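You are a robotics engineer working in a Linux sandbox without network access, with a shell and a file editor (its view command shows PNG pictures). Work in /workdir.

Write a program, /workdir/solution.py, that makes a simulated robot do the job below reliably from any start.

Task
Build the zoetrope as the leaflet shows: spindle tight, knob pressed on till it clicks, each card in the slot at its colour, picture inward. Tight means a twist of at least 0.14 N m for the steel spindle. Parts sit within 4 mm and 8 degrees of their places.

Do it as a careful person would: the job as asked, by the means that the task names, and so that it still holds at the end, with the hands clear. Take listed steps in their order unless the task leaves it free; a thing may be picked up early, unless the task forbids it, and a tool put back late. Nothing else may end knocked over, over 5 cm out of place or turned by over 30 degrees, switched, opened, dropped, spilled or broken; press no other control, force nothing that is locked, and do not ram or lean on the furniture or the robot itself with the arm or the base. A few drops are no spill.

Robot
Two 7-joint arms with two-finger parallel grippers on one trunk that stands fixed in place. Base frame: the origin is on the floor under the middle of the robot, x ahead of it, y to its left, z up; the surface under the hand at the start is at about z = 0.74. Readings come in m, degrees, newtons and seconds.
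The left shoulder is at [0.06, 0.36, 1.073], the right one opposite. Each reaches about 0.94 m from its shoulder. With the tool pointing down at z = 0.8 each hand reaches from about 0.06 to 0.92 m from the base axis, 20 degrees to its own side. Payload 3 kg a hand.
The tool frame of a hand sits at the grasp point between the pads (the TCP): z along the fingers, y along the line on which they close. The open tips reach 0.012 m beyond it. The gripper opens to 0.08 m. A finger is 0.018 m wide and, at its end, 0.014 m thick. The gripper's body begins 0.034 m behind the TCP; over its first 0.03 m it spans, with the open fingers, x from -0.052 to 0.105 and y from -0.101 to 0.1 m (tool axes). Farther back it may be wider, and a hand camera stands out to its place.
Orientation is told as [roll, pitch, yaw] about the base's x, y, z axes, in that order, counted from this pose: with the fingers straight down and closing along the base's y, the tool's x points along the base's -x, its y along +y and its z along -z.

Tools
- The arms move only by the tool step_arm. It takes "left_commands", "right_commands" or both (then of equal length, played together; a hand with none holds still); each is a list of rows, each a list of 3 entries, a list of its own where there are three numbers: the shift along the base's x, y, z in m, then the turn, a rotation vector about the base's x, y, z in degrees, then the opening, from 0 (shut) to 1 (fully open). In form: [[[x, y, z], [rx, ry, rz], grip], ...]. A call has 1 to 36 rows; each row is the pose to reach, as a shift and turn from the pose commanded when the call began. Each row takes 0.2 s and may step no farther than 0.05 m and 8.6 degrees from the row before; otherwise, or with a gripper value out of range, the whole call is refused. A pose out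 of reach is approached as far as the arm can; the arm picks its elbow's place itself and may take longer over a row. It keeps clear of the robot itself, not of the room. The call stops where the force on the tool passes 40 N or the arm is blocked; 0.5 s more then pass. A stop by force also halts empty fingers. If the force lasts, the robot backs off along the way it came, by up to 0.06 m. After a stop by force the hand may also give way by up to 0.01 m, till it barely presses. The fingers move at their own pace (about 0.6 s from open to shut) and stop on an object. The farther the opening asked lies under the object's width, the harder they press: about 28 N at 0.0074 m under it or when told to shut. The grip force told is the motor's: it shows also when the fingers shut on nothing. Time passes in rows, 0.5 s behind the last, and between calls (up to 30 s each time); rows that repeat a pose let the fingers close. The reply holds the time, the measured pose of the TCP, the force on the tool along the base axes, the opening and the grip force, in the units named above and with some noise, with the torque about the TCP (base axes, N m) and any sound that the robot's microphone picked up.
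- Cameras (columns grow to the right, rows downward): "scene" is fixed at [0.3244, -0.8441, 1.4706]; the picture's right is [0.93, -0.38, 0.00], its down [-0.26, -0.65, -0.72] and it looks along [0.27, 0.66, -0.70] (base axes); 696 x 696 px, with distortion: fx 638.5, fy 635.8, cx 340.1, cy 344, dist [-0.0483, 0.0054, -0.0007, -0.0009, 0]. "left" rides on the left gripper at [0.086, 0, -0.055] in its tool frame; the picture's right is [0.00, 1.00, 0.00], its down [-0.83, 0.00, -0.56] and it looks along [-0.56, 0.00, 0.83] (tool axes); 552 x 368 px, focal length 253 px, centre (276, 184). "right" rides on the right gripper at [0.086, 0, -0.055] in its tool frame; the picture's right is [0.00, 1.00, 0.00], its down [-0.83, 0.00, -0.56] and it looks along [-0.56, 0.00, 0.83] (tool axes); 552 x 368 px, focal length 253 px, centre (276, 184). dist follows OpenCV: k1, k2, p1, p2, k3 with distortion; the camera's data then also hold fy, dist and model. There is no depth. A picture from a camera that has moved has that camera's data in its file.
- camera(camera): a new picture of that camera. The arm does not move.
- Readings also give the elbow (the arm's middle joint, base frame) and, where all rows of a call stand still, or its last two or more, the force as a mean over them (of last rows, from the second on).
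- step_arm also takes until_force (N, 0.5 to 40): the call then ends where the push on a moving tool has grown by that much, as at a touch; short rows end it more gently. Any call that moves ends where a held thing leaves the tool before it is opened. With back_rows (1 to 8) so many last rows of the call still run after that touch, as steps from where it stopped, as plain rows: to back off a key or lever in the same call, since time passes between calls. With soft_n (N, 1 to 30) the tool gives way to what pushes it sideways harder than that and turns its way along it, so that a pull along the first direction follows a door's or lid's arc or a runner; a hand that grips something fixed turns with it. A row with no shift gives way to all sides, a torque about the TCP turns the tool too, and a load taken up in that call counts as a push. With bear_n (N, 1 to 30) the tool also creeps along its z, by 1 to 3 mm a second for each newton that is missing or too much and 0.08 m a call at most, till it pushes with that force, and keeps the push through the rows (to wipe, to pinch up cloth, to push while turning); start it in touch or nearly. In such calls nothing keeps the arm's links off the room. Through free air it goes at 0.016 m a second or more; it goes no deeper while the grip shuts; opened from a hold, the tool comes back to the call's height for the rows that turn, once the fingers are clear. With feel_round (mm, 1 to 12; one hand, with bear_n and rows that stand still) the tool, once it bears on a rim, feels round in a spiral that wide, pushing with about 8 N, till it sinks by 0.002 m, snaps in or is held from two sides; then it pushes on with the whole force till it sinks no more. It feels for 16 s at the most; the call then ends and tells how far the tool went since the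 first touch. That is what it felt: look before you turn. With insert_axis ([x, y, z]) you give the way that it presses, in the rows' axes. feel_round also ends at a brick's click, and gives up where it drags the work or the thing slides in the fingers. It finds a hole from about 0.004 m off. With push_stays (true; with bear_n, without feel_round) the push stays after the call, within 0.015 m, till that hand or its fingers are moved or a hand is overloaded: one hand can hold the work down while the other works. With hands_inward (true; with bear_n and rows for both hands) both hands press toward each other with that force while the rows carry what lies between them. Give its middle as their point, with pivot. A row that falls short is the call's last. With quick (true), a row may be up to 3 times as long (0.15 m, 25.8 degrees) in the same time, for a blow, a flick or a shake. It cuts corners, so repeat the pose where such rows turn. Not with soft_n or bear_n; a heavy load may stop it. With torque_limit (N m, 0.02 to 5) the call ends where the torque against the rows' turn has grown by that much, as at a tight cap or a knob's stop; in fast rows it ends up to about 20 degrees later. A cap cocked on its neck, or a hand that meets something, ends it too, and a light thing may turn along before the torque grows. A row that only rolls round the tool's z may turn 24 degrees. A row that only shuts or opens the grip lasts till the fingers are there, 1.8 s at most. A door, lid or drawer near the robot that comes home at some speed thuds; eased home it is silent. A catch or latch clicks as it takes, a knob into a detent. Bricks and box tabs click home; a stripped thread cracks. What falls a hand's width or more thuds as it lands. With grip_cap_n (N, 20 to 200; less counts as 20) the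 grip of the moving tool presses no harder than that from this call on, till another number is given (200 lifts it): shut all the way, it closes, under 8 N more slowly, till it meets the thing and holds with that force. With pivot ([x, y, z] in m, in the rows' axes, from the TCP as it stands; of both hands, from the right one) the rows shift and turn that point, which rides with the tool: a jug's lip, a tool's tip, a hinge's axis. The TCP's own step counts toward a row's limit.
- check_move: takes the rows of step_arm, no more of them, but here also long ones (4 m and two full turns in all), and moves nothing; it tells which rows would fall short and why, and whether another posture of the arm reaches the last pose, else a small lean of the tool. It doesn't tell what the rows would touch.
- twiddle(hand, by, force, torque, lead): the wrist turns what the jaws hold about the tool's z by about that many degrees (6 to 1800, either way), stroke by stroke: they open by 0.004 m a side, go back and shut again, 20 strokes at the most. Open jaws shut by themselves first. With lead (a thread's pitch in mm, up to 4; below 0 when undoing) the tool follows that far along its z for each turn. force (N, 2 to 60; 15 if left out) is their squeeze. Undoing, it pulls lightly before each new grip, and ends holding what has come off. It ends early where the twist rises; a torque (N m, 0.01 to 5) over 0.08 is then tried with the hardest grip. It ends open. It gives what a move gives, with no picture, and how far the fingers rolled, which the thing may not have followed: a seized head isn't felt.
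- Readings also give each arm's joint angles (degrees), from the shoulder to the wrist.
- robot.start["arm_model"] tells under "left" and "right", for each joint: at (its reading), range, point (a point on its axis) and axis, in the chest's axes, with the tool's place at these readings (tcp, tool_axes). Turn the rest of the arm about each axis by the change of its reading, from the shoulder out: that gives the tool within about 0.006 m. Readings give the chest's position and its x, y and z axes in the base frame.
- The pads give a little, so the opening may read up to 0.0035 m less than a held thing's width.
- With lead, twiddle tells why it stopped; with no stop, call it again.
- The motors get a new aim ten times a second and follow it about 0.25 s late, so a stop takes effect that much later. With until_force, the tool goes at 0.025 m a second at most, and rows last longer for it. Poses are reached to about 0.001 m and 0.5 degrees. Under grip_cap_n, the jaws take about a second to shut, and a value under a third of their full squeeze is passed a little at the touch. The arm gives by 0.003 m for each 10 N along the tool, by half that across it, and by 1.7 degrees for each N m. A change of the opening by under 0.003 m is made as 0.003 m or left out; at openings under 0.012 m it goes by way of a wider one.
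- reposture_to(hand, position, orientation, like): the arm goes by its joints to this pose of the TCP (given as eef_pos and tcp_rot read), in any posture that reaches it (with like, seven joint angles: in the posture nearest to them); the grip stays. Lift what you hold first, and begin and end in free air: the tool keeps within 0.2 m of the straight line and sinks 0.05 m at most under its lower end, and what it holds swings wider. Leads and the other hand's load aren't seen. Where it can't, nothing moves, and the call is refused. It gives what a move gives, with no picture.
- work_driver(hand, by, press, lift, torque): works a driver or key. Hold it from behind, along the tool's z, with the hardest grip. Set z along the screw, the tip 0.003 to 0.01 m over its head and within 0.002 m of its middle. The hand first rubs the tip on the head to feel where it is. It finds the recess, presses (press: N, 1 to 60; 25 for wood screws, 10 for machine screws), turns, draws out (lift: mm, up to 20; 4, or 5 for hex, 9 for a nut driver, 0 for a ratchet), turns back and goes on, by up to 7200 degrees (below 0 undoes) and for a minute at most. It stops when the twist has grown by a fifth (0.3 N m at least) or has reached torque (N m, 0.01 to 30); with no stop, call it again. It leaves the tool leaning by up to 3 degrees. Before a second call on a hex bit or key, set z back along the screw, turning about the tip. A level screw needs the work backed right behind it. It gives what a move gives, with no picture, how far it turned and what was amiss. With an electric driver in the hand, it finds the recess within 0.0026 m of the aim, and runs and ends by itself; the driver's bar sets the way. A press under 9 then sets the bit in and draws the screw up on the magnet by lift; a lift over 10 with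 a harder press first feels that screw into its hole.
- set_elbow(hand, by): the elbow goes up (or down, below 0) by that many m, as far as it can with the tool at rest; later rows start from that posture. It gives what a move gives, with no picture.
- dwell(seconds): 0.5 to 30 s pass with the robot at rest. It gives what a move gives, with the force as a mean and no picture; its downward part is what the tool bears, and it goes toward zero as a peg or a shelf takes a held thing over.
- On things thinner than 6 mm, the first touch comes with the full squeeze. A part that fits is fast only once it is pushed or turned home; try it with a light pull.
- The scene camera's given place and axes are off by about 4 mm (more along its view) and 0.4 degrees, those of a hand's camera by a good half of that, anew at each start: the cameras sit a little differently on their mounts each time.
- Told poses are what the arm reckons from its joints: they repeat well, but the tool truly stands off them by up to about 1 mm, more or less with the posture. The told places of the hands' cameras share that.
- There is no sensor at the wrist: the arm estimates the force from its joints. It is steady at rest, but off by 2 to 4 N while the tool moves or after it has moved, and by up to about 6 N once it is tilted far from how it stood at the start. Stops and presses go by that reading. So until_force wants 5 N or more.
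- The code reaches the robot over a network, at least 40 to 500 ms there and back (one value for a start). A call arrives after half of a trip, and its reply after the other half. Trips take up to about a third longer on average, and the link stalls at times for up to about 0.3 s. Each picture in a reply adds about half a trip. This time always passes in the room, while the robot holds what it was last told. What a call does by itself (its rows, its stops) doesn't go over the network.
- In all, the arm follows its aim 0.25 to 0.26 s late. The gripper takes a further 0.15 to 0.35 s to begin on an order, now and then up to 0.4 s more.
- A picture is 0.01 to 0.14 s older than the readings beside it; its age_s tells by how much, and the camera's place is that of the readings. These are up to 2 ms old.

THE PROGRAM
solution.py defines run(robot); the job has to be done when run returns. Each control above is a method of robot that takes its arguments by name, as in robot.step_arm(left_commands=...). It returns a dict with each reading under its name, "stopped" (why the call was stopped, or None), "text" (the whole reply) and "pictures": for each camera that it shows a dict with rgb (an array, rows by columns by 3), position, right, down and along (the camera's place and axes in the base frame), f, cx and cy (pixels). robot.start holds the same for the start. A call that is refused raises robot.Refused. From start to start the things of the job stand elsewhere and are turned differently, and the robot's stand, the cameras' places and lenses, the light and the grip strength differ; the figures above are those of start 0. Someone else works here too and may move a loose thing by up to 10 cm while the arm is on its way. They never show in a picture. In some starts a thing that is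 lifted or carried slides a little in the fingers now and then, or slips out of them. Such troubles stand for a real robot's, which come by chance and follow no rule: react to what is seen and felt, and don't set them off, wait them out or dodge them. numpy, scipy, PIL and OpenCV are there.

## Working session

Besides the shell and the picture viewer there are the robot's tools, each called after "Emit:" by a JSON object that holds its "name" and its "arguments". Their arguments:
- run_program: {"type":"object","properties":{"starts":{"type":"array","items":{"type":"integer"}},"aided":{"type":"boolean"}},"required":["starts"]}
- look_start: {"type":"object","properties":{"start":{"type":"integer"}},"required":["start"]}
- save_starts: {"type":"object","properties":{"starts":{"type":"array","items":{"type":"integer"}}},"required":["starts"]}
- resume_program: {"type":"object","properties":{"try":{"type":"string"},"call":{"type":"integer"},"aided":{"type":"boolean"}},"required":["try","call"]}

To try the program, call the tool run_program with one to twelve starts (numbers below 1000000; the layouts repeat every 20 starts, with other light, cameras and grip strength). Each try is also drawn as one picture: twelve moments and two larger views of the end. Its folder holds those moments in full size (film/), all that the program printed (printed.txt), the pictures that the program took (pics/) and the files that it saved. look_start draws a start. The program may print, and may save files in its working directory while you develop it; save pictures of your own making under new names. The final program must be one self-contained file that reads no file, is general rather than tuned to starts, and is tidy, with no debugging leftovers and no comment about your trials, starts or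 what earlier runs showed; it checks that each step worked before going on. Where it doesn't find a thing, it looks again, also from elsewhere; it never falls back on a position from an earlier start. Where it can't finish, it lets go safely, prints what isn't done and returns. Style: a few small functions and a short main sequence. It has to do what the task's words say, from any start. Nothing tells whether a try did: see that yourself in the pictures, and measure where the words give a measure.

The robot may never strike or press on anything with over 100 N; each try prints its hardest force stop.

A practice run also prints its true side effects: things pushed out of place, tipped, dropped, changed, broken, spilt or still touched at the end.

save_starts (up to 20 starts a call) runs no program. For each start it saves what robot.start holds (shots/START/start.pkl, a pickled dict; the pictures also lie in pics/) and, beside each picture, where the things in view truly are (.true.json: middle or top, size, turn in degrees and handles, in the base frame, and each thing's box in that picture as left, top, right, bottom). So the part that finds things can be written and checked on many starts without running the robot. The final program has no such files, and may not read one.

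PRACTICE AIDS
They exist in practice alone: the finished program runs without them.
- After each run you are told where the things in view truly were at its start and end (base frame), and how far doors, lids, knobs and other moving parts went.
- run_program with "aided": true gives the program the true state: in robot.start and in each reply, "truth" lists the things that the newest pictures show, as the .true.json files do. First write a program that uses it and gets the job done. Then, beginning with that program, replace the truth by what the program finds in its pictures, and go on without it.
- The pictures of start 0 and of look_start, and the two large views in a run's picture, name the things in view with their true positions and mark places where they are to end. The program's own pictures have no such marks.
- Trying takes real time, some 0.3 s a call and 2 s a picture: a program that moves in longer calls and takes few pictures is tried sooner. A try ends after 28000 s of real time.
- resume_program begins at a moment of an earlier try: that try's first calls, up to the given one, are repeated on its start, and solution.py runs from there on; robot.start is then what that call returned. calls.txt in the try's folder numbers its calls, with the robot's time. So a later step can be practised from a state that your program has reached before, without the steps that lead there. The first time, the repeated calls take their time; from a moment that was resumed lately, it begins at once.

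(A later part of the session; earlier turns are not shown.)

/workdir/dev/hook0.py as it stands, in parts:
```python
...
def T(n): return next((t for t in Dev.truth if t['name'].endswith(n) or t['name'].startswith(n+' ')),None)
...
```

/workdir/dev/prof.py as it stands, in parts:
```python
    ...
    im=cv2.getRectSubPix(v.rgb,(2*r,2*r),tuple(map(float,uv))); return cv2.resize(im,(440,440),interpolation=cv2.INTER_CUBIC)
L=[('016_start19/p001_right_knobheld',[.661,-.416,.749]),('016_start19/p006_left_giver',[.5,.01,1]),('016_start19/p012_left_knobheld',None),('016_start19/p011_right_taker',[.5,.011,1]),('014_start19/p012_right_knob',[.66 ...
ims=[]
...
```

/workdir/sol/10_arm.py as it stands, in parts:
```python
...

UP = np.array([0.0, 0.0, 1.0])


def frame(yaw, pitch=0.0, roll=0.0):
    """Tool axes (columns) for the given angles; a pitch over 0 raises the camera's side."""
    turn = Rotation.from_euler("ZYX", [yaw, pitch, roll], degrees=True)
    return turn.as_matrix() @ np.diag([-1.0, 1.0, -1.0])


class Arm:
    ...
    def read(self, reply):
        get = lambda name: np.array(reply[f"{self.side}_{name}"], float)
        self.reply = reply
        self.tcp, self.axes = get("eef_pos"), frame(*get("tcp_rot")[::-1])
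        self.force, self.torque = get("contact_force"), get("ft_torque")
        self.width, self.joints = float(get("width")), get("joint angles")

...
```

View /workdir/v/s2.png

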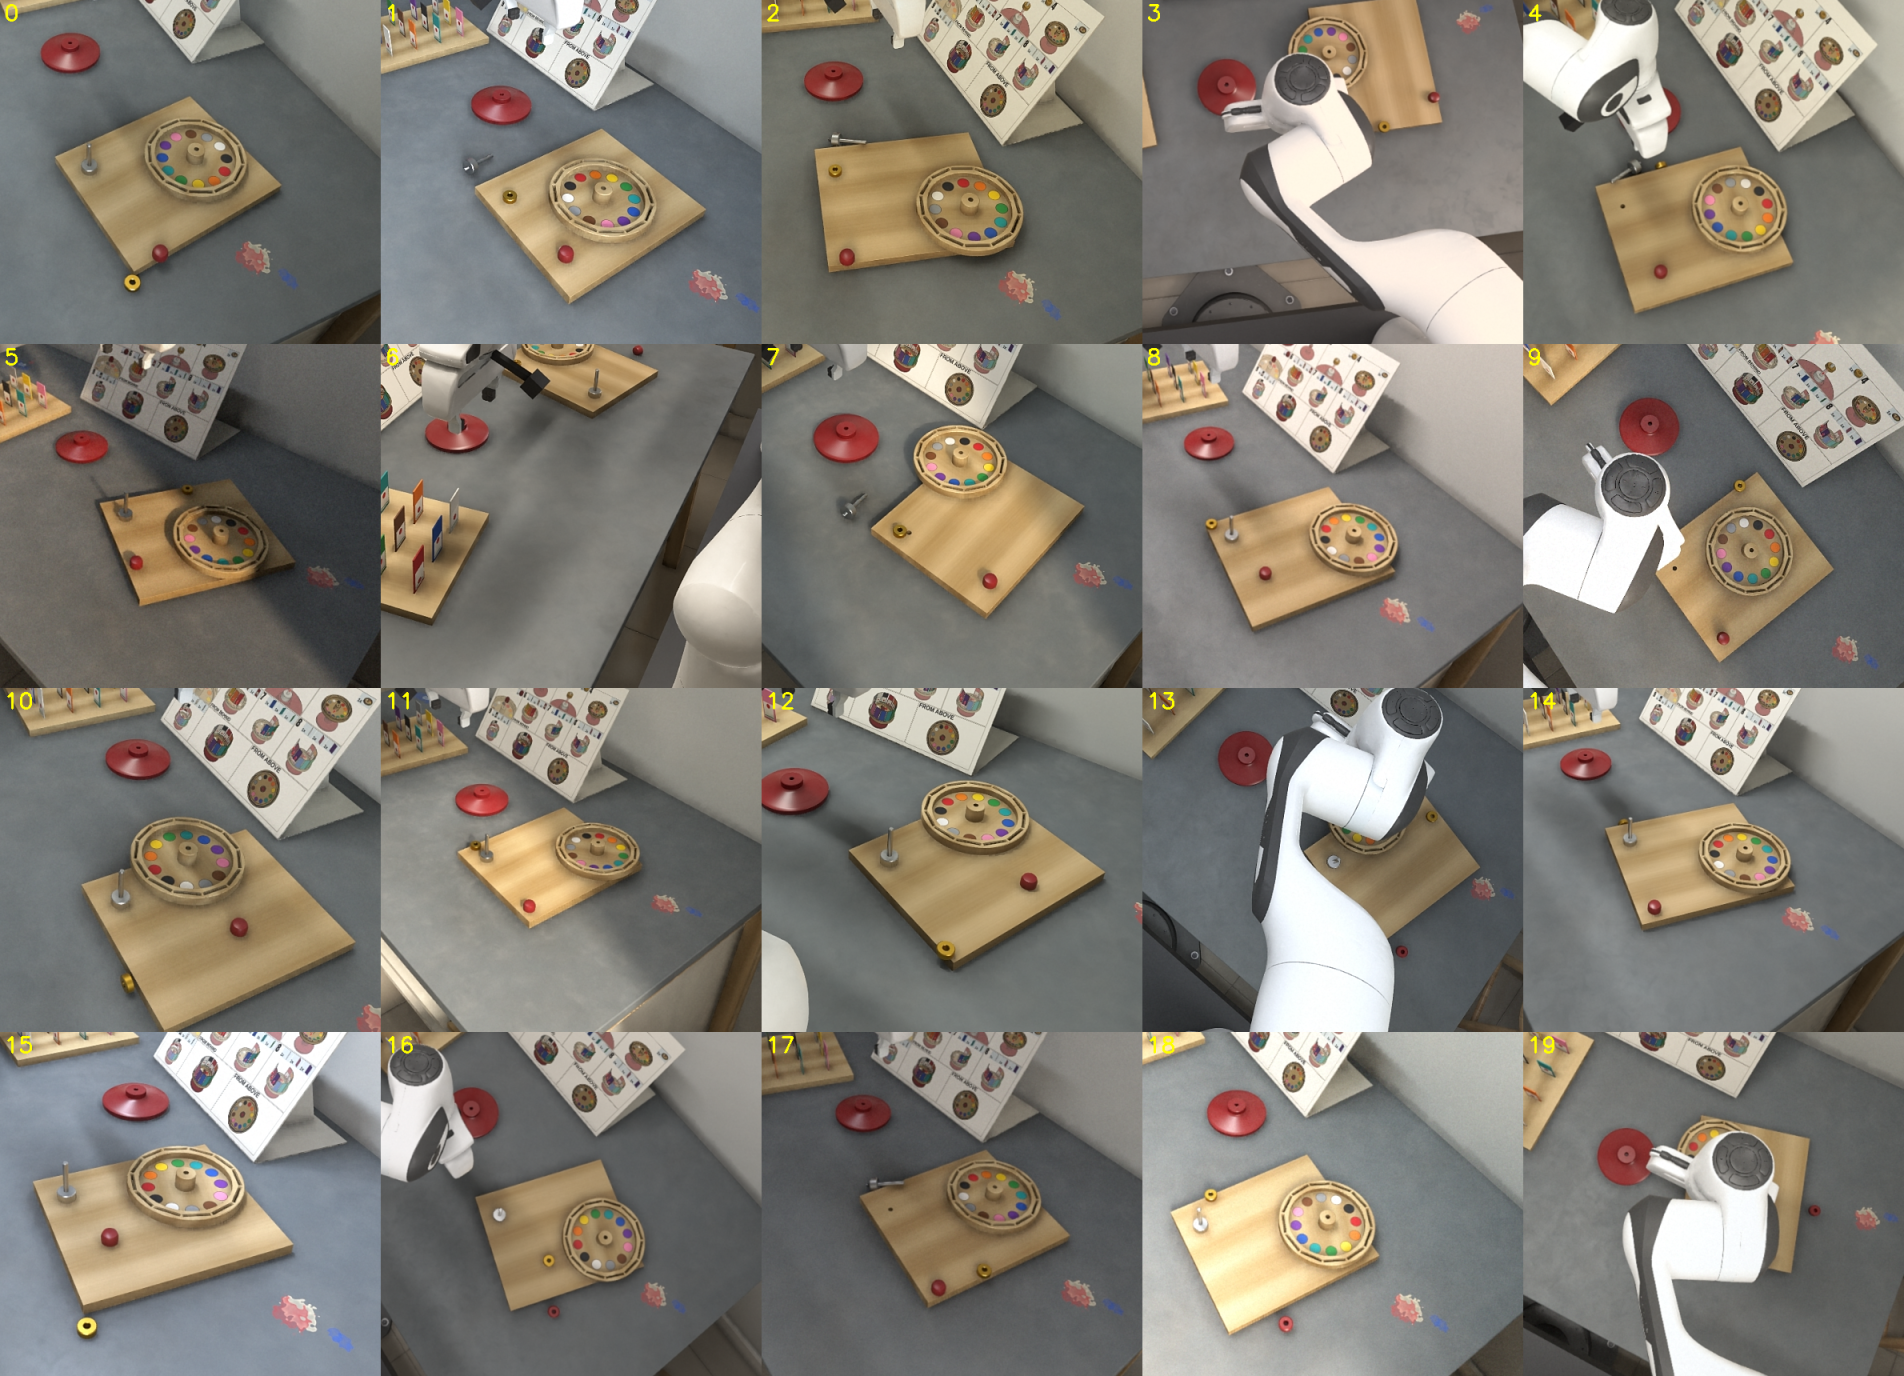

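```bash
cd /workdir; cat > dev/chk1.py <<'E'
import sys; sys.path.insert(0,'dev'); sys.path.insert(0,'sol')
import pickle,glob,numpy as np
exec(open('sol/10_arm.py').read())
np.set_printoptions(precision=2,suppress=True,linewidth=160)
for run in('018_start1','018_start3','018_start4','018_start5','017_start19'):
  for h in('left','right'):
    o=[];a=[]
    for f in sorted(glob.glob(f'runs/{run}/p*_{h}_*.pkl')):
        d=pickle.load(open(f,'rb')); r=d['read']; R=frame(*r[h+'_tcp_rot'][::-1]); Rc=np.array([d['right'],d['down'],d['along']]).T
        o.append((np.array(d['position'])-r[h+'_eef_pos']-R@[.0856,0,-.0546])*1000); M=R.T@Rc
        a.append(Rotation.from_matrix(M@np.array([[0,1,0],[-.8272,0,-.5619],[-.5619,0,.8272]])).as_rotvec(degrees=True))
    if o: print(run,h,len(o),np.mean(o,0),np.std(o,0),np.mean(a,0),np.std(a,0))
print(d.keys(),d['position'],d['right'],r.keys())
E
python dev/chk1.py; ls runs/017_start19/*.pkl runs/016_start19/*.pkl runs/014_start19/*.pkl runs/013_start19/*.pkl runs/005_start19/*.pkl | sed 's/runs.//; s/_start19//' | tr '\n' ' '
```

```text
018_start1 left 8 [-0.97  0.47  0.11] [0.1  0.24 0.23] [ 0.01 -0.03  0.  ] [0.05 0.04 0.07]
018_start1 right 13 [-0.15 -0.04  0.07] [0.24 0.19 0.19] [-0.03 -0.02 -0.03] [0.04 0.04 0.04]
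018_start3 left 8 [ 0.97  1.01 -0.08] [0.41 0.24 0.14] [ 0.02 -0.08 -0.  ] [0.07 0.06 0.05]
018_start3 right 13 [ 0.01  0.15 -0.08] [0.27 0.27 0.17] [-0.03 -0.1  -0.01] [0.06 0.08 0.08]
018_start4 left 8 [-0.14  1.05 -0.11] [0.29 0.2  0.28] [ 0.02 -0.06 -0.08] [0.08 0.08 0.04]
018_start4 right 13 [-0.19  0.06 -0.14] [0.21 0.24 0.21] [ 0.01 -0.07 -0.04] [0.06 0.05 0.05]
018_start5 left 8 [1.19 0.76 0.04] [0.28 0.28 0.33] [-0.06 -0.04 -0.02] [0.15 0.09 0.02]
018_start5 right 13 [-0.07  0.07 -0.03] [0.24 0.2  0.3 ] [-0.11 -0.08  0.01] [0.15 0.07 0.05]
017_start19 left 42 [0.98 0.25 0.1 ] [0.27 0.22 0.37] [-0.05 -0.03 -0.01] [0.06 0.1  0.04]
dict_keys(['position', 'right', 'down', 'along', 'f', 'cx', 'cy', 'age_s', 'rgb', 'read', 'truth', 'cam']) [0.5  0.01 1.03] [0.01 1.   0.  ] dict_keys(['stopped', 't', 'left_eef_pos', 'left_tcp_rot', 'left_contact_force', 'left_ft_torque', 'left_width', 'left_grasp_force', 'left_joint angles', 'left_elbow', 'right_eef_pos', 'right_tcp_rot', 'right_contact_force', 'right_ft_torque', 'right_width', 'right_grasp_force', 'right_joint angles', 'right_elbow', "left joints allow a turn about the tool's z of", 'chest position', 'chest axes', 'truth'])
005/p000_right_dish0_10.pkl 005/p001_right_dish0_-15.pkl 005/p002_right_dish45_0.pkl 005/p003_right_dish90_0.pkl 005/p004_right_dish90_25.pkl 005/p005_right_dish135_0.pkl 005/p006_right_dish45_0.pkl 005/p007_right_dish-45_0.pkl 005/p008_right_dish-90_0.pkl 005/p009_right_dish-90_25.pkl 005/p010_right_dish-45_-25.pkl 005/p011_right_dish0_0.pkl 005/p012_right_sp0_-30.pkl 005/p013_right_sp90_-30.pkl 005/p014_right_sp90_0.pkl 005/p015_right_foot0_-30.pkl 005/p016_right_foot60_-30.pkl 005/p017_right_foot60_10.pkl 005/p018_right_knob0_-25.pkl 005/p019_right_knob0_20.pkl 005/p020_left_dish-45_0.pkl 005/p021_left_dish-90_0.pkl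 005/p022_left_dish-90_-25.pkl 005/p023_left_dish-135_0.pkl 005/p024_left_dish-45_-20.pkl 005/p025_left_dish0_0.pkl 013/p000_right_top.pkl 013/p001_scene_.pkl 013/p002_right_ring.pkl 013/p003_right_ringheld.pkl 013/p004_right_ringover.pkl 013/p005_right_ringover.pkl 013/p006_right_ringon.pkl 013/p007_right_ringon.pkl 013/p008_right_dish.pkl 013/p009_right_dishheld.pkl 013/p010_right_dishover.pkl 013/p011_scene_.pkl 013/p012_right_dishon.pkl 013/p013_right_dishon.pkl 013/p014_scene_.pkl 014/p000_right_top.pkl 014/p001_right_ring.pkl 014/p002_right_ring.pkl 014/p003_right_ringheld.pkl 014/p004_right_ringheld.pkl 014/p005_right_ringover.pkl 014/p006_right_ringover.pkl 014/p007_right_ringon.pkl 014/p008_right_ringon.pkl 014/p009_right_dish.pkl 014/p010_right_dishon.pkl 014/p011_right_knob.pkl 014/p012_right_knob.pkl 014/p013_right_knob.pkl 014/p014_right_knob.pkl 014/p015_right_knob.pkl 014/p016_right_knob.pkl 016/p000_right_knob.pkl 016/p001_right_knobheld.pkl 016/p002_right_knobheld.pkl 016/p003_left_giver.pkl 016/p004_scene_.pkl 016/p005_left_giver.pkl 016/p006_left_giver.pkl 016/p007_right_taker.pkl 016/p008_left_giver.pkl 016/p009_right_taker.pkl 016/p010_left_knobheld.pkl 016/p011_right_taker.pkl 016/p012_left_knobheld.pkl 016/p013_left_over.pkl 016/p014_left_over.pkl 016/p015_left_knobon.pkl 017/p000_left_dish.pkl 017/p001_left_rack.pkl 017/p002_left_rack.pkl 017/p003_left_rack.pkl 017/p004_scene_.pkl 017/p005_left_rack.pkl 017/p006_left_pre.pkl 017/p007_left_at.pkl 017/p008_left_held.pkl 017/p009_left_over.pkl 017/p010_left_in.pkl 017/p011_left_done.pkl 017/p012_left_pre.pkl 017/p013_left_at.pkl 017/p014_left_held.pkl 017/p015_left_over.pkl 017/p016_left_in.pkl 017/p017_left_done.pkl 017/p018_left_pre.pkl 017/p019_left_at.pkl 017/p020_left_held.pkl 017/p021_left_over.pkl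 017/p022_left_in.pkl 017/p023_left_done.pkl 017/p024_left_pre.pkl 017/p025_left_at.pkl 017/p026_left_held.pkl 017/p027_left_over.pkl 017/p028_left_in.pkl 017/p029_left_done.pkl 017/p030_left_pre.pkl 017/p031_left_at.pkl 017/p032_left_held.pkl 017/p033_left_over.pkl 017/p034_left_in.pkl 017/p035_left_done.pkl 017/p036_left_pre.pkl 017/p037_left_at.pkl 017/p038_left_held.pkl 017/p039_left_over.pkl 017/p040_left_in.pkl 017/p041_left_done.pkl 017/p042_left_dish.pkl 017/p043_scene_.pkl 
```

```bash
cd /workdir; cat > sol/20_view.py <<'E'


class View:
    """A picture of a hand's camera, with its pose and without the hand's own fingers."""

    def __init__(self, arm, picture):
        self.arm, self.focal = arm, picture["f"]
        self.middle = np.array([picture["cx"], picture["cy"]]) - 0.5
        self.told = np.array(picture["position"], float)
        axes = np.array([picture[key] for key in ("right", "down", "along")], float).T
        self.axes = Rotation.from_matrix(axes).as_matrix()
        self.lab = cv2.cvtColor(np.float32(picture["rgb"]) / 255, cv2.COLOR_RGB2Lab)
        self.clear, self.fields = np.ones(self.lab.shape[:2], np.float32), {}
        arm.shifts.append(self.told - arm.tcp - arm.axes @ CAMERA)
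        self.mount(arm.mount)
        for side in (-1, 1):
            corners = [[x, side * (arm.width / 2 + y), z] for x in (-0.0105, 0.0105) for y, z in FINGER]
            pixels = self.project(arm.tcp + np.array(corners) @ arm.axes.T)
            cv2.fillConvexPoly(self.clear, cv2.convexHull(np.int32(pixels.round())), 0)
        self.clear = cv2.erode(self.clear, np.ones((5, 5)), borderValue=0)

    def mount(self, error):
        """Correct the told pose by the mount's error: a shift and a turn in the camera's axes."""
        self.eye = self.told - np.median(self.arm.shifts, axis=0) + self.axes @ error[:3]
        self.rot = self.axes @ Rotation.from_rotvec(error[3:]).as_matrix()

    def project(self, points):
        local = (points - self.eye) @ self.rot
        return self.focal * local[..., :2] / np.maximum(local[..., 2:], 0.001) + self.middle

    def normals(self, points, tangents):
        """Unit normals, in the picture, of the curves through the points."""
        along = self.project(points + 0.0001 * tangents) - self.project(points)
        return unit(along[..., ::-1] * [1, -1])

    def grain(self, blur):
        """The direction of the edge at each pixel, as a double angle, as long as it is distinct."""
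        if blur not in self.fields:
            smooth = cv2.GaussianBlur(self.lab, (0, 0), blur)
            dy, dx = np.gradient(smooth, axis=(0, 1))
            xx, yy, xy = (dx * dx).sum(2), (dy * dy).sum(2), (dx * dy).sum(2)
            weight = self.clear / (xx + yy + (2.5 / blur) ** 2)
            self.fields[blur] = np.dstack([(xx - yy) * weight, 2 * xy * weight])
        return self.fields[blur]


def unit(vectors):
    return vectors / np.maximum(np.linalg.norm(vectors, axis=-1, keepdims=True), 1e-12)


def sample(image, pixels):
    """Values of an image at an array of pixel places; zero outside it."""
    flat = np.float32(pixels).reshape(-1, 2)
    rows = np.resize(flat, (len(flat) // 1024 + 1, 1024, 2))
    values = cv2.remap(image, rows, None, cv2.INTER_LINEAR).reshape(rows.shape[0] * 1024, -1)
    return values[:len(flat)].reshape(pixels.shape[:-1] + image.shape[2:])
E
cat > dev/off.py <<'E'
# offline helpers: exec the solution parts, load pickles as Views
import sys,glob,pickle,os,time,numpy as np,cv2
os.chdir('/workdir')
for _f in sorted(glob.glob('sol/*.py')): exec(compile(open(_f).read(),_f,'exec'))
np.set_printoptions(precision=4,suppress=True,linewidth=200)
class FArm:
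    def __init__(s,side): s.side=side; s.shifts=[]; s.mount=np.zeros(6)
ARMS={}
def load(f):
    d=pickle.load(open(f,'rb')); h=d['cam']; key=(os.path.dirname(f).split('_')[-1],h)
    a=ARMS.setdefault(key,FArm(h)); r=d['read']
    a.tcp=np.array(r[h+'_eef_pos']); a.axes=frame(*r[h+'_tcp_rot'][::-1]); a.width=r[h+'_width']
    if 'mount' in d: a.mount=d['mount']; a.shifts=list(d['shifts'])
    v=View(a,d); v.d=d; v.name=os.path.basename(f)[:-4]; v.rgb=d['rgb']; v.tcp,v.tool=a.tcp,a.axes; return v
def loads(pat):
    vs=[load(f) for f in sorted(glob.glob('runs/'+pat+'.pkl'))]
    for v in vs: v.mount(v.arm.mount)
    return vs
def truth(vs,n):
    for v in vs[::-1]:
        for t in v.d['truth'] or []:
            if t['name'].endswith(n) or t['name'].startswith(n+' '): return t
def crop(v,P,pts=None,half=.03,size=300,txt=''):
    c=v.project(np.array(P)); h=half*v.focal/np.linalg.norm(np.array(P)-v.eye); s=size/(2*h)
    M=np.array([[s,0,size/2-s*c[0]],[0,s,size/2-s*c[1]]]); im=cv2.warpAffine(np.ascontiguousarray(v.rgb[...,::-1]),M,(size,size),flags=cv2.INTER_CUBIC)
    if pts is not None:
        for q in v.project(pts): cv2.circle(im,tuple(np.int32(np.round((M@[*q,1])*16)).tolist()),16,(0,255,0),-1,cv2.LINE_AA,4)
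    cv2.putText(im,txt or v.name,(3,12),0,.4,(0,255,255),1); return im
def sheet(ims,cols,out):
    H=max(i.shape[0] for i in ims);W=max(i.shape[1] for i in ims); S=np.zeros((H*((len(ims)+cols-1)//cols),W*cols,3),np.uint8)
    for k,i in enumerate(ims): S[k//cols*H:k//cols*H+i.shape[0],k%cols*W:k%cols*W+i.shape[1]]=i if i.ndim==3 else i[...,None]
    cv2.imwrite('v/'+out+'.png',S)
E
python - <<'E'
import re
s=open('/workdir/sol/10_arm.py').read()
s=s.replace('''UP = np.array([0.0, 0.0, 1.0])
''','''UP = np.array([0.0, 0.0, 1.0])
CAMERA = np.array([0.0856, 0.0, -0.0546])  # in the tool frame
FINGER = [(0.0, 0.012), (0.014, 0.012), (0.016, -0.008), (0.028, -0.028), (0.028, -0.045), (0.0, -0.045)]
''')
open('/workdir/sol/10_arm.py','w').write(s)
E
cat > dev/t1.py <<'E'
exec(open('/workdir/dev/off.py').read())
vs=loads('018_start4/p00[0678]*')+loads('014_start19/p00[35]*')+loads('016_start19/p01[03]*')+loads('017_start19/p009*')
ims=[]
for v in vs:
    im=v.rgb[...,::-1].copy(); c,_=cv2.findContours(np.uint8(v.clear==0),cv2.RETR_LIST,cv2.CHAIN_APPROX_NONE); cv2.drawContours(im,c,-1,(0,255,0),1); ims.append(im[120:])
sheet(ims,3,'s1')
E
python dev/t1.py
```

```text
(no output)
```

View /workdir/v/s1.png

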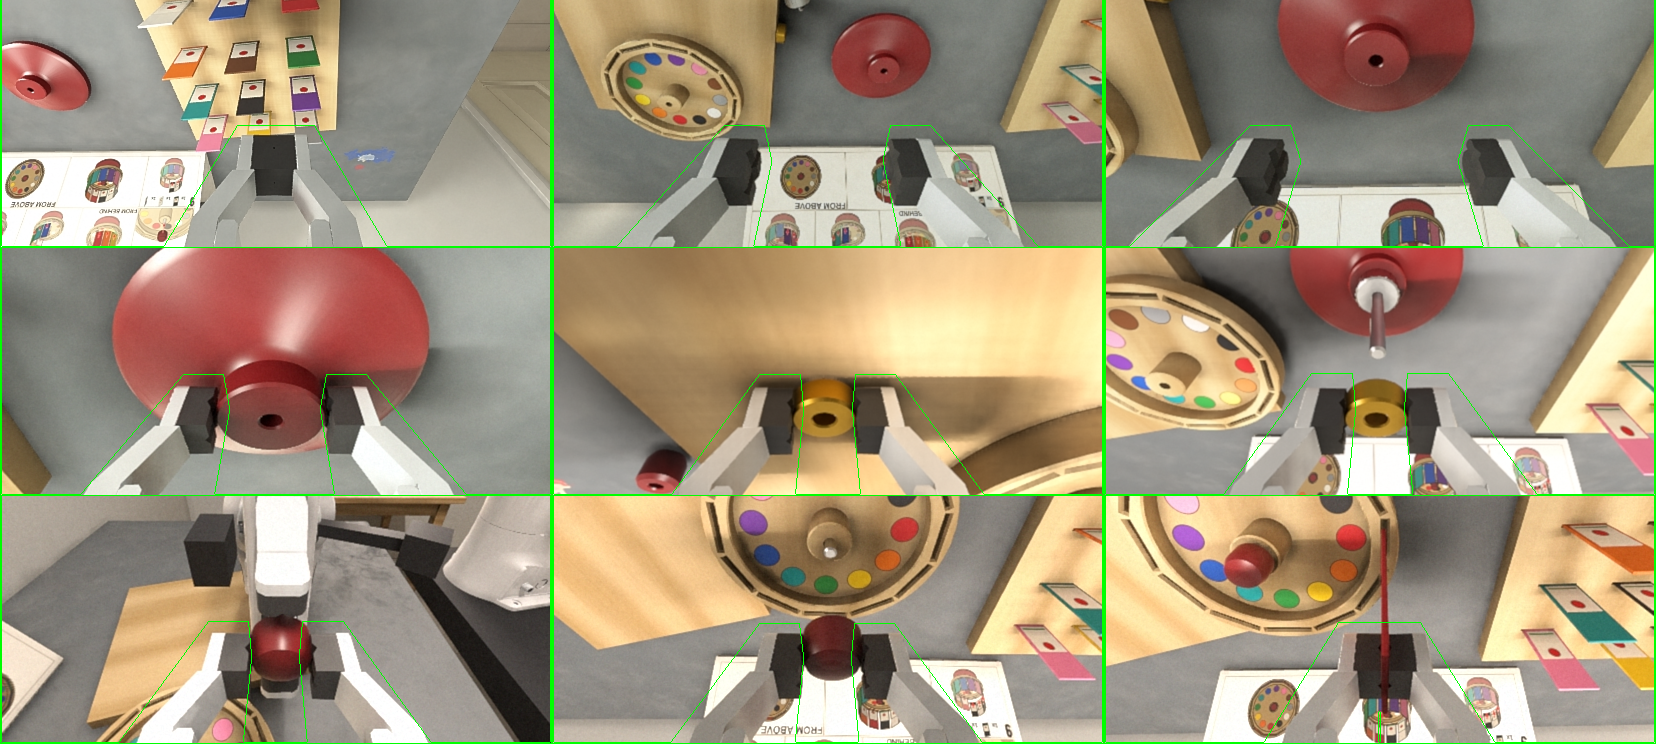

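```bash
cd /workdir; sed -i 's/for x in (-0.0105, 0.0105) for y, z in FINGER/for x in (-0.009, 0.009) for y, z in FINGER/' sol/20_view.py
sed -i 's/^FINGER = .*/FINGER = [(0.0005, 0.0105), (0.014, 0.0105), (0.017, -0.008), (0.028, -0.028), (0.028, -0.045), (0.0005, -0.045)]/' sol/10_arm.py
cat > sol/30_shapes.py <<'E'


def circle(radius, height, middle=(0.0, 0.0)):
    """Points and tangents of a level circle."""
    angle = np.linspace(0, 2 * np.pi, int(np.clip(radius * 3000, 16, 72)), endpoint=False)
    cos, sin = np.cos(angle), np.sin(angle)
    return np.c_[middle[0] + radius * cos, middle[1] + radius * sin, height + 0 * cos, -sin, cos, 0 * cos]


def line(start, end):
    """Points and tangents of a straight edge."""
    start, end = np.array(start, float), np.array(end, float)
    count = int(np.linalg.norm(end - start) / 0.002) + 1
    share = (np.arange(count)[:, None] + 0.5) / count
    return np.c_[start + share * (end - start), np.tile(unit(end - start), (count, 1))]


class Turned:
    """A turned part: its profile as (radius, height) in mm from the bottom up, and rims of holes."""

    def __init__(self, profile, holes=()):
        self.profile, self.holes = np.array(profile) / 1000, np.array(holes) / 1000

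    def outline(self, eye):
        """The edges that show from the eye, in the part's own frame."""
        radius, height = self.profile.T
        faces = unit(np.diff(self.profile, axis=0)[:, ::-1] * [1, -1])
        reach, heading = np.hypot(*eye[:2]), np.arctan2(eye[1], eye[0])
        edges = [circle(*hole) for hole in self.holes]
        for k in range(1, len(radius) - 1):
            rim = circle(radius[k], height[k])
            sight = np.c_[rim[:, :2] @ eye[:2] / radius[k] - radius[k], eye[2] - rim[:, 2]]
            sharp = faces[k - 1] @ faces[k] < 0.6
            edges.append(rim[sharp | ((sight @ faces[k - 1] > 0) != (sight @ faces[k] > 0))])
        for k in np.flatnonzero(faces[:, 0] > 0.01):
            cos = (radius[k] - faces[k, 1] / faces[k, 0] * (eye[2] - height[k])) / (reach + 1e-9)
            for angle in heading + np.arccos(cos) * np.array([-1, 1]) if abs(cos) < 1 else ():
                edges.append(line(*[[r * np.cos(angle), r * np.sin(angle), z] for r, z in self.profile[k:k + 2]]))
        edges = np.vstack(edges)
        ray = edges[:, None, :3] + unit(eye - edges[:, :3])[:, None] * np.geomspace(0.001, 0.13, 40)[:, None]
        wall = np.interp(ray[..., 2], height + 1e-7 * np.arange(len(height)), radius)
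        return edges[(np.hypot(ray[..., 0], ray[..., 1]) > wall - 0.0003).all(1)]


class Drawn:
    """A part told by edges that are the same from every side."""

    def __init__(self, *edges):
        self.edges = np.vstack(edges)

    def outline(self, eye):
        return self.edges


def slot_side(index):
    """From the dish's middle toward the dot and slot of a colour, in the dish's frame."""
    angle = np.radians(-30.0 * index)
    return np.array([np.cos(angle), np.sin(angle), 0.0])


FOOT = Turned([(0, 3), (65, 3), (65, 12), (20, 24), (20, 34), (0, 34)], [(4, 34)])
SPINDLE = Turned([(0, -10), (4, -10), (4, 0), (14, 0), (14, 14), (4, 14), (4, 66), (0, 66)])
RING = Turned([(0, -5), (12, -5), (12, 5), (0, 5)], [(4.7, -5), (4.7, 5)])
KNOB = Turned([(0, -9), (10.5, -9), (12, -5), (12, 4), (9.5, 9), (0, 9)], [(4.3, -9)])
DISH = Drawn(*[circle(0.01025, 0.0055, 0.056 * slot_side(k)) for k in range(12)], circle(0.015, 0.03))
CARD = Drawn(line([0, -0.018, 0], [0, 0.018, 0]), line([0, -0.018, -0.07], [0, -0.018, 0]),
             line([0, 0.018, -0.07], [0, 0.018, 0]))


class Part:
    """A shape at a pose, with how well the pictures bear it out (0 to 1)."""

    def __init__(self, shape, pos, rot=np.eye(3), score=0.0):
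        self.shape, self.pos, self.rot, self.score = shape, np.array(pos, float), rot, score

    def at(self, local):
        return self.pos + np.asarray(local) @ self.rot.T

    def outline(self, view):
        edges = self.shape.outline((view.eye - self.pos) @ self.rot)
        return self.at(edges[:, :3]), edges[:, 3:] @ self.rot.T


def support(part, views, shifts, blur):
    """How well edges in the pictures agree with the part's outline, for each shift of the part."""
    total, seen, count = 0.0, 0.0, 0
    for view in views:
        points, tangents = part.outline(view)
        nx, ny = view.normals(points + shifts.mean(0), tangents).T
        pixels = view.project(points + shifts[:, None])
        total += (sample(view.grain(blur), pixels) * np.c_[nx * nx - ny * ny, 2 * nx * ny]).sum((1, 2))
        seen += sample(view.clear, pixels).sum(1)
        count = max(count, len(points))
    return total / (seen + 0.25 * count)


def grid(span, step):
    steps = np.arange(-round(span / step), round(span / step) + 1) * step
    return np.stack(np.meshgrid(steps, steps, [0.0], indexing="ij"), -1).reshape(-1, 3)


def scan(part, views, span, step, blur=1.5):
    """The part at its best place within a span of where it is."""
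    shifts = grid(span, step)
    scores = support(part, views, shifts, blur)
    return Part(part.shape, part.pos + shifts[scores.argmax()], part.rot, scores.max())


def nearest_edges(view, points, tangents, reach):
    """For outline points: the picture's best edge across each, its normal and its weight."""
    pixels, normals = view.project(points), view.normals(points, tangents)
    steps = np.arange(-reach - 1.5, reach + 1.6, 0.5)
    across = pixels[:, None] + steps[:, None] * normals[:, None]
    tones = sum(sample(view.lab, across + side * normals[:, None, ::-1] * [1, -1]) for side in (-1, 0, 1)) / 3
    slope = np.linalg.norm(tones[:, 4:] - tones[:, :-4], axis=2)
    peaks = (slope[:, 1:-1] >= slope[:, :-2]) & (slope[:, 1:-1] > slope[:, 2:])
    merit = peaks * np.sqrt(slope[:, 1:-1]) * np.exp(-(steps[3:-3] / reach) ** 2)
    best = merit.argmax(1) + 1
    low, top, high = (slope[np.arange(len(best)), best + k] for k in (-1, 0, 1))
    offset = steps[best + 2] + 0.25 * (high - low) / np.maximum(2 * top - low - high, 1e-6)
    weight = (merit.max(1) > 0) * np.minimum(top / 12, 1) * (sample(view.clear, pixels) > 0.99)
    return pixels + offset[:, None] * normals, normals, weight


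def fit(part, views, spread, axes=np.eye(3), calibrate=None, reaches=(6, 4, 3, 2, 2)):
    """Bring the part's outline onto the edges in the pictures.

    spread tells how far it may shift (m) and turn (degrees) along the axes; with calibrate, that
    arm's camera mount is fitted too.
    """
    spread = np.r_[spread[:3], np.radians(spread[3:]), [0.003] * 3, [0.008] * 3]
    free = np.flatnonzero(spread[:12 if calibrate else 6])

    def posed(values):
        change = np.zeros(12)
        change[free] = values * spread[free]
        if calibrate:
            calibrate.mount = change[6:]
            for view in views:
                view.mount(calibrate.mount)
        turn = Rotation.from_rotvec(axes @ change[3:6]).as_matrix()
        return Part(part.shape, part.pos + axes @ change[:3], turn @ part.rot)

    def misses(values):
        moved = posed(values)
        rows = [((view.project(moved.at(local)) - pixels) * normals).sum(1) * weight
                for view, local, pixels, normals, weight in matches]
        rows = np.concatenate(rows) / (0.25 * reach)
        return np.r_[np.sign(rows) * np.sqrt(np.log1p(rows ** 2)), values]

    values = np.zeros(len(free))
    for reach in reaches:
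        now, matches = posed(values), []
        for view in views:
            points, tangents = now.outline(view)
            matches.append((view, (points - now.pos) @ now.rot, *nearest_edges(view, points, tangents, reach)))
        values = least_squares(misses, values, method="lm", xtol=1e-4, ftol=1e-4, diff_step=None).x
    return scan(posed(values), views, 0, 1, blur=1.0)
E
cat > dev/t2.py <<'E'
exec(open('/workdir/dev/off.py').read())
ims=[]
for s in(1,3,4,5):
  for h in('right','left'):
    vs=loads(f'018_start{s}/p*{h}_cal'); t=truth(vs,'foot'); F=np.r_[t['centre'][:2],.74]; t0=time.time()
    p=fit(Part(FOOT,F+[.002,-.002,0]),vs,[.01,.01,0,0,0,0],calibrate=vs[0].arm,reaches=(10,6,4,3,2,2))
    m=vs[0].arm.mount
    o=[(fit(p,[v],[.01,.01,0,0,0,0]).pos-p.pos)[:2]*1000 for v in vs]
    print(s,h,(p.pos-F)*1000,round(p.score,2),(m[:3]*1000).round(2),np.degrees(m[3:]).round(2),'single',np.abs(o).max(0).round(2),round(time.time()-t0,1))
  if s in(4,5): ims+=[crop(v,p.pos+[0,0,.015],p.outline(v)[0],half=.08,size=400) for v in vs[1:5]]
sheet(ims,4,'s1')
E
python dev/t2.py
```

```text
1 right [-0.2545 -0.241   0.    ] 0.73 [0.49 1.33 1.73] [-0.04  0.09 -0.  ] single [0.28 0.2 ] 0.2
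1 left [-0.1646 -0.2324  0.    ] 0.73 [-1.58  0.95  2.28] [-0.14 -0.09 -0.  ] single [0.26 0.28] 0.3
3 right [ 0.1582 -0.2906  0.    ] 0.7 [-1.33  1.4  -4.47] [-0.15 -0.12 -0.15] single [0.23 0.43] 0.3
3 left [-0.0726  0.0759  0.    ] 0.73 [-2.05 -0.46  2.23] [ 0.    0.05 -0.22] single [0.24 0.31] 0.3
4 right [ 0.8588 -0.346   0.    ] 0.7 [1.27 0.71 3.33] [ 0.15  0.2  -0.08] single [0.12 0.26] 0.3
4 left [ 0.2195 -0.202   0.    ] 0.73 [ 0.47 -0.84 -6.19] [-0.11  0.12 -0.  ] single [0.18 0.27] 0.3
5 right [0.4492 0.3126 0.    ] 0.73 [1.   0.35 1.45] [-0.33 -0.09 -0.45] single [0.09 0.23] 0.3
5 left [0.3898 0.2688 0.    ] 0.72 [-0.42  1.97  1.68] [ 0.06 -0.19 -0.05] single [0.15 0.18] 0.3
```

View /workdir/v/s1.png

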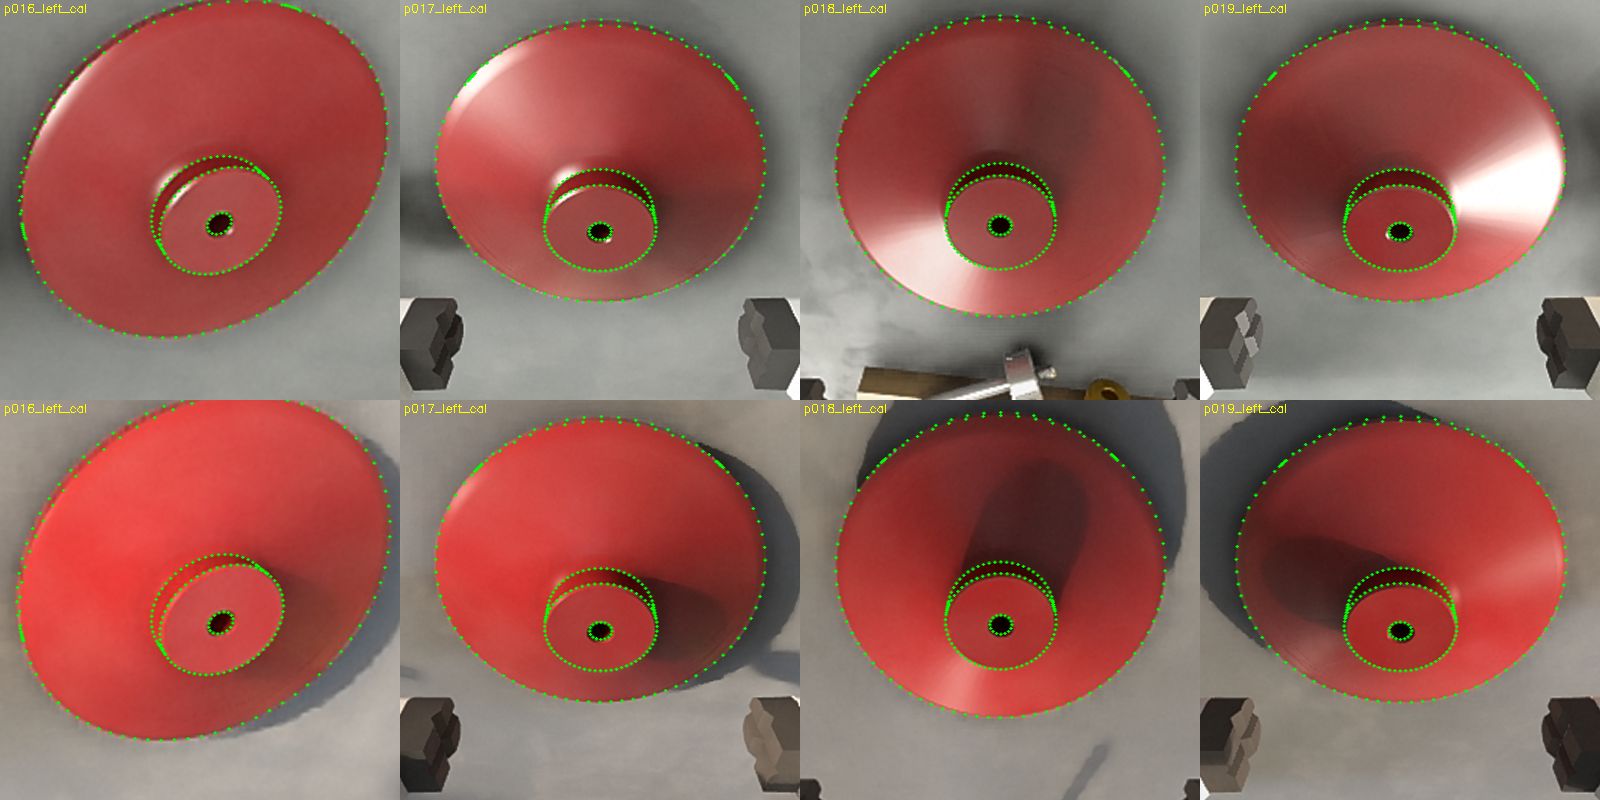

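```bash
cd /workdir; cat > dev/t3.py <<'E'
exec(open('/workdir/dev/off.py').read())
def rz(a): return Rotation.from_euler('z',a,degrees=True).as_matrix()
def merit(p,vs):
    o=[]
    for v in vs:
        P,T=p.outline(v); q,n,w=nearest_edges(v,P,T,2); d=((v.project(P)-q)*n).sum(1); ok=sample(v.clear,v.project(P))>.99
        o.append((w*np.exp(-d**2/.8**2))[ok])
    return np.concatenate(o).mean()
def tune(make,x,sets,rounds=3):
    x=np.array(x,float)
    for r in range(rounds):
        S=make(*x)
        for s in sets: s[0]=fit(Part(S,s[0].pos,s[0].rot),s[1],s[2],calibrate=s[3],reaches=(6,3,2,2))
        for k in range(len(x)):
            ds=np.array([-1,-.6,-.3,0,.3,.6,1])/(1+r); m=[]
            for d in ds:
                y=x.copy(); y[k]+=d; S=make(*y); m.append(np.mean([merit(Part(S,s[0].pos,s[0].rot),s[1]) for s in sets]))
            x[k]+=ds[np.argmax(m)]
        print(x.round(2),round(max(m),3))
    return make(*x)
if __name__=='__main__':
  sets=[]
  for s in(1,3,4,5):
   for h in('right','left'):
    vs=loads(f'018_start{s}/p*{h}_cal'); t=truth(vs,'foot'); sets.append([Part(FOOT,np.r_[t['centre'][:2],.74]),vs,[.01,.01,0,0,0,0],vs[0].arm])
  tune(lambda a,c,d,e,f,g,h,i:Turned([(0,a),(65,a),(65,c),(d,e),(f,34),(0,34)],[(g,h)]),[3,12,20,24,20,4.5,34,0],sets,4)
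  for s in sets: print((s[3].mount[:3]*1000).round(1),end=' ')
  for h in('right','left'):
    vs=loads(f'005_start19/p*{h}_dish*'); t=truth(vs,'dish')
    p=fit(Part(DISH,np.r_[t['centre'][:2],.758],rz(t['yaw']+90)),vs,[.01,.01,0,0,0,5],calibrate=vs[0].arm,reaches=(8,6,4,3,2,2)); print(p.pos,t['centre'],p.score,vs[0].arm.mount[:3]*1000,np.degrees(vs[0].arm.mount[3:]))
    if h=='right':
        f=loads('005_start19/p*right_foot*'); F=fit(Part(FOOT,np.r_[truth(f,'foot')['centre'][:2],.74]),f,[.01,.01,.01,0,0,0]); print('foot',F.pos,truth(f,'foot')['centre'])
        tune(lambda a,b,c,d,e:Drawn(*[circle(a/1e3,b/1e3,c/1e3*slot_side(k)) for k in range(12)],circle(d/1e3,e/1e3)),[10.25,5.5,56,15,30],[[p,vs,[.01,.01,0,0,0,5],None]])
E
python dev/t3.py
```

```text
[ 4.  12.  20.  24.3 20.   3.9 34.6 -1. ] 0.679
[ 4.5  12.   20.   24.45 19.85  4.05 34.6  -1.5 ] 0.691
[ 4.83 12.   20.   24.45 19.85  4.05 34.7  -1.83] 0.695
[ 5.08 12.   20.   24.45 19.85  4.05 34.7  -2.08] 0.697
[0.5 1.6 1.7] [-1.6  1.2  2.3] [-1.3  1.7 -4.5] [-2.  -0.2  2.2] [1.3 1.  3.3] [ 0.5 -0.5 -6.2] [1.  0.6 1.5] [-0.4  2.2  1.7] [ 0.6681 -0.1722  0.758 ] [0.668, -0.173, 0.773] 0.8470828039549761 [ 1.425  -0.1995  2.7778] [0.0864 0.0935 0.2313]
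foot [0.5853 0.0078 0.7395] [0.586, 0.007, 0.757]
[ 9.95  5.5  56.   15.   29.4 ] 0.787
[ 9.95  5.65 56.15 15.   29.25] 0.794
[ 9.95  5.55 56.15 15.   29.35] 0.797
[ 0.6678 -0.1728  0.758 ] [0.668, -0.173, 0.773] 0.8180187104910928 [-1.2375  0.7974  1.1023] [ 0.2323 -0.3332 -0.064 ]
```

```bash
cd /workdir; python - <<'E'
s=open('sol/30_shapes.py').read()
s=s.replace("Turned([(0, 3), (65, 3), (65, 12), (20, 24), (20, 34), (0, 34)], [(4, 34)])","Turned([(0, 4.5), (65, 4.5), (65, 12), (20, 24.4), (20, 34), (0, 34)], [(4.1, 34)])")
s=s.replace("circle(0.01025, 0.0055, 0.056 * slot_side(k)) for k in range(12)], circle(0.015, 0.03))","circle(0.01, 0.0055, 0.056 * slot_side(k)) for k in range(12)], circle(0.015, 0.0295))")
open('sol/30_shapes.py','w').write(s)
E
cat > dev/t4.py <<'E'
__name__='x'; exec(open('/workdir/dev/t3.py').read())
for h in('right','left'):
    vs=loads(f'005_start19/p*{h}_dish*'); t=truth(vs,'dish')
    p=fit(Part(DISH,np.r_[t['centre'][:2],.758],rz(t['yaw']+90)),vs,[.01,.01,0,0,0,5],calibrate=vs[0].arm,reaches=(8,6,4,3,2,2))
ims=[]
def show(p,vs,half=.03):
    print(p.pos,p.rot[:,2],round(p.score,2)); ims.extend(crop(v,p.at([0,0,.025 if p.shape.profile[-1,1]>.05 else 0]),p.outline(v)[0],half=half,size=320) for v in vs)
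FL=np.diag([1.,-1,-1]); xy=[.005,.005,0,0,0,0]
sp=loads('005_start19/p*sp*'); t=truth(sp,'spindle'); print(t['centre'])
S=[[fit(Part(SPINDLE,np.r_[t['centre'][:2],.758]),sp,xy),sp,xy,None]]
top=loads('014_start19/p000*'); t=truth(top,'spindle'); S+=[[fit(Part(SPINDLE,np.r_[t['centre'][:2],.774]),top,xy),top,xy,None]]
SP=tune(lambda a,b,c,d,e:Turned([(0,a),(b,a),(b,c),(d,c),(d,e),(0,e)]),[0,14,14,4,66],S)
for s in S: show(s[0],s[1],.045)
rg=loads('014_start19/p00[12]*'); t=truth(rg,'ring'); print(t['centre'],[truth([v],'ring')['centre'] for v in rg])
R=[[fit(scan(Part(RING,truth([v],'ring')['centre']),[v],.01,.001),[v],xy),[v],xy,None] for v in rg+loads('014_start19/p00[3-6]*')]
RG=tune(lambda a,b,c,d:Turned([(0,-b),(a,-b),(a,b),(0,b)],[(c,d),(c,-d)]),[12,5,4.7,5],R)
for s in R[:4]: show(s[0],s[1],.02)
kn=loads('014_start19/p01[1-6]*'); print(kn[-1].tcp)
k=scan(Part(KNOB,np.r_[kn[-1].tcp[:2],.749],FL),kn[-2:],.06,.002); k=fit(k,kn,xy)
K=[[k,kn,xy,None]]
kv=loads('017_start19/p00[09]*')+loads('017_start19/p04[12]*'); t=truth(kv,'dish'); K+=[[fit(Part(KNOB,np.r_[t['centre'][:2],.838]),kv,xy),kv,xy,None]]
KN=tune(lambda a,b,c,d,e,f,g:Turned([(0,-9),(a,-9),(b,c),(b,d),(e,f),(0,f)],[(g,-9)]),[10.5,12,-5,4,9.5,9,4.3],K)
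show(K[0][0],kn[2:],.02); show(K[1][0],kv[:3],.02)
sheet(ims,5,'s1')
E
python dev/t4.py
```

```text
[0.505, -0.22, 0.786]
[ 0.6 14.3 13.4  4.  65.7] 0.637
[ 0.9  14.3  13.1   3.85 65.4 ] 0.677
[ 0.8  14.3  13.1   3.85 65.3 ] 0.684
[ 0.5056 -0.2192  0.758 ] [0. 0. 1.] 0.52
[0.5865 0.0083 0.774 ] [0. 0. 1.] 0.53
[0.582, -0.318, 0.763] [[0.582, -0.318, 0.763], [0.582, -0.318, 0.763]]
[11.   4.   3.7  4. ] nan
[10.5  3.5  3.2  3.5] nan
[10.17  3.17  2.87  3.17] nan
[ 0.5782 -0.3188  0.763 ] [0. 0. 1.] 0.0
[ 0.5817 -0.3193  0.763 ] [0. 0. 1.] 0.33
[ 0.581  -0.3177  0.763 ] [0. 0. 1.] 0.23
[ 0.5837 -0.317   0.872 ] [0. 0. 1.] 0.34
[ 0.6302 -0.3937  0.7669]
[10.5 12.  -6.   3.   9.2  8.4  4. ] 0.462
[10.2  12.   -6.3   2.5   9.2   8.4   4.15] 0.531
[ 9.87 12.   -6.63  2.5   9.2   8.3   4.15] 0.594
[ 0.6627 -0.4156  0.749 ] [ 0.  0. -1.] 0.68
[0.5851 0.0067 0.838 ] [0. 0. 1.] 0.66<string>:8: RuntimeWarning: Mean of empty slice.
numpy/_core/_methods.py:144: RuntimeWarning: invalid value encountered in scalar divide
  ret = ret.dtype.type(ret / rcount)
```

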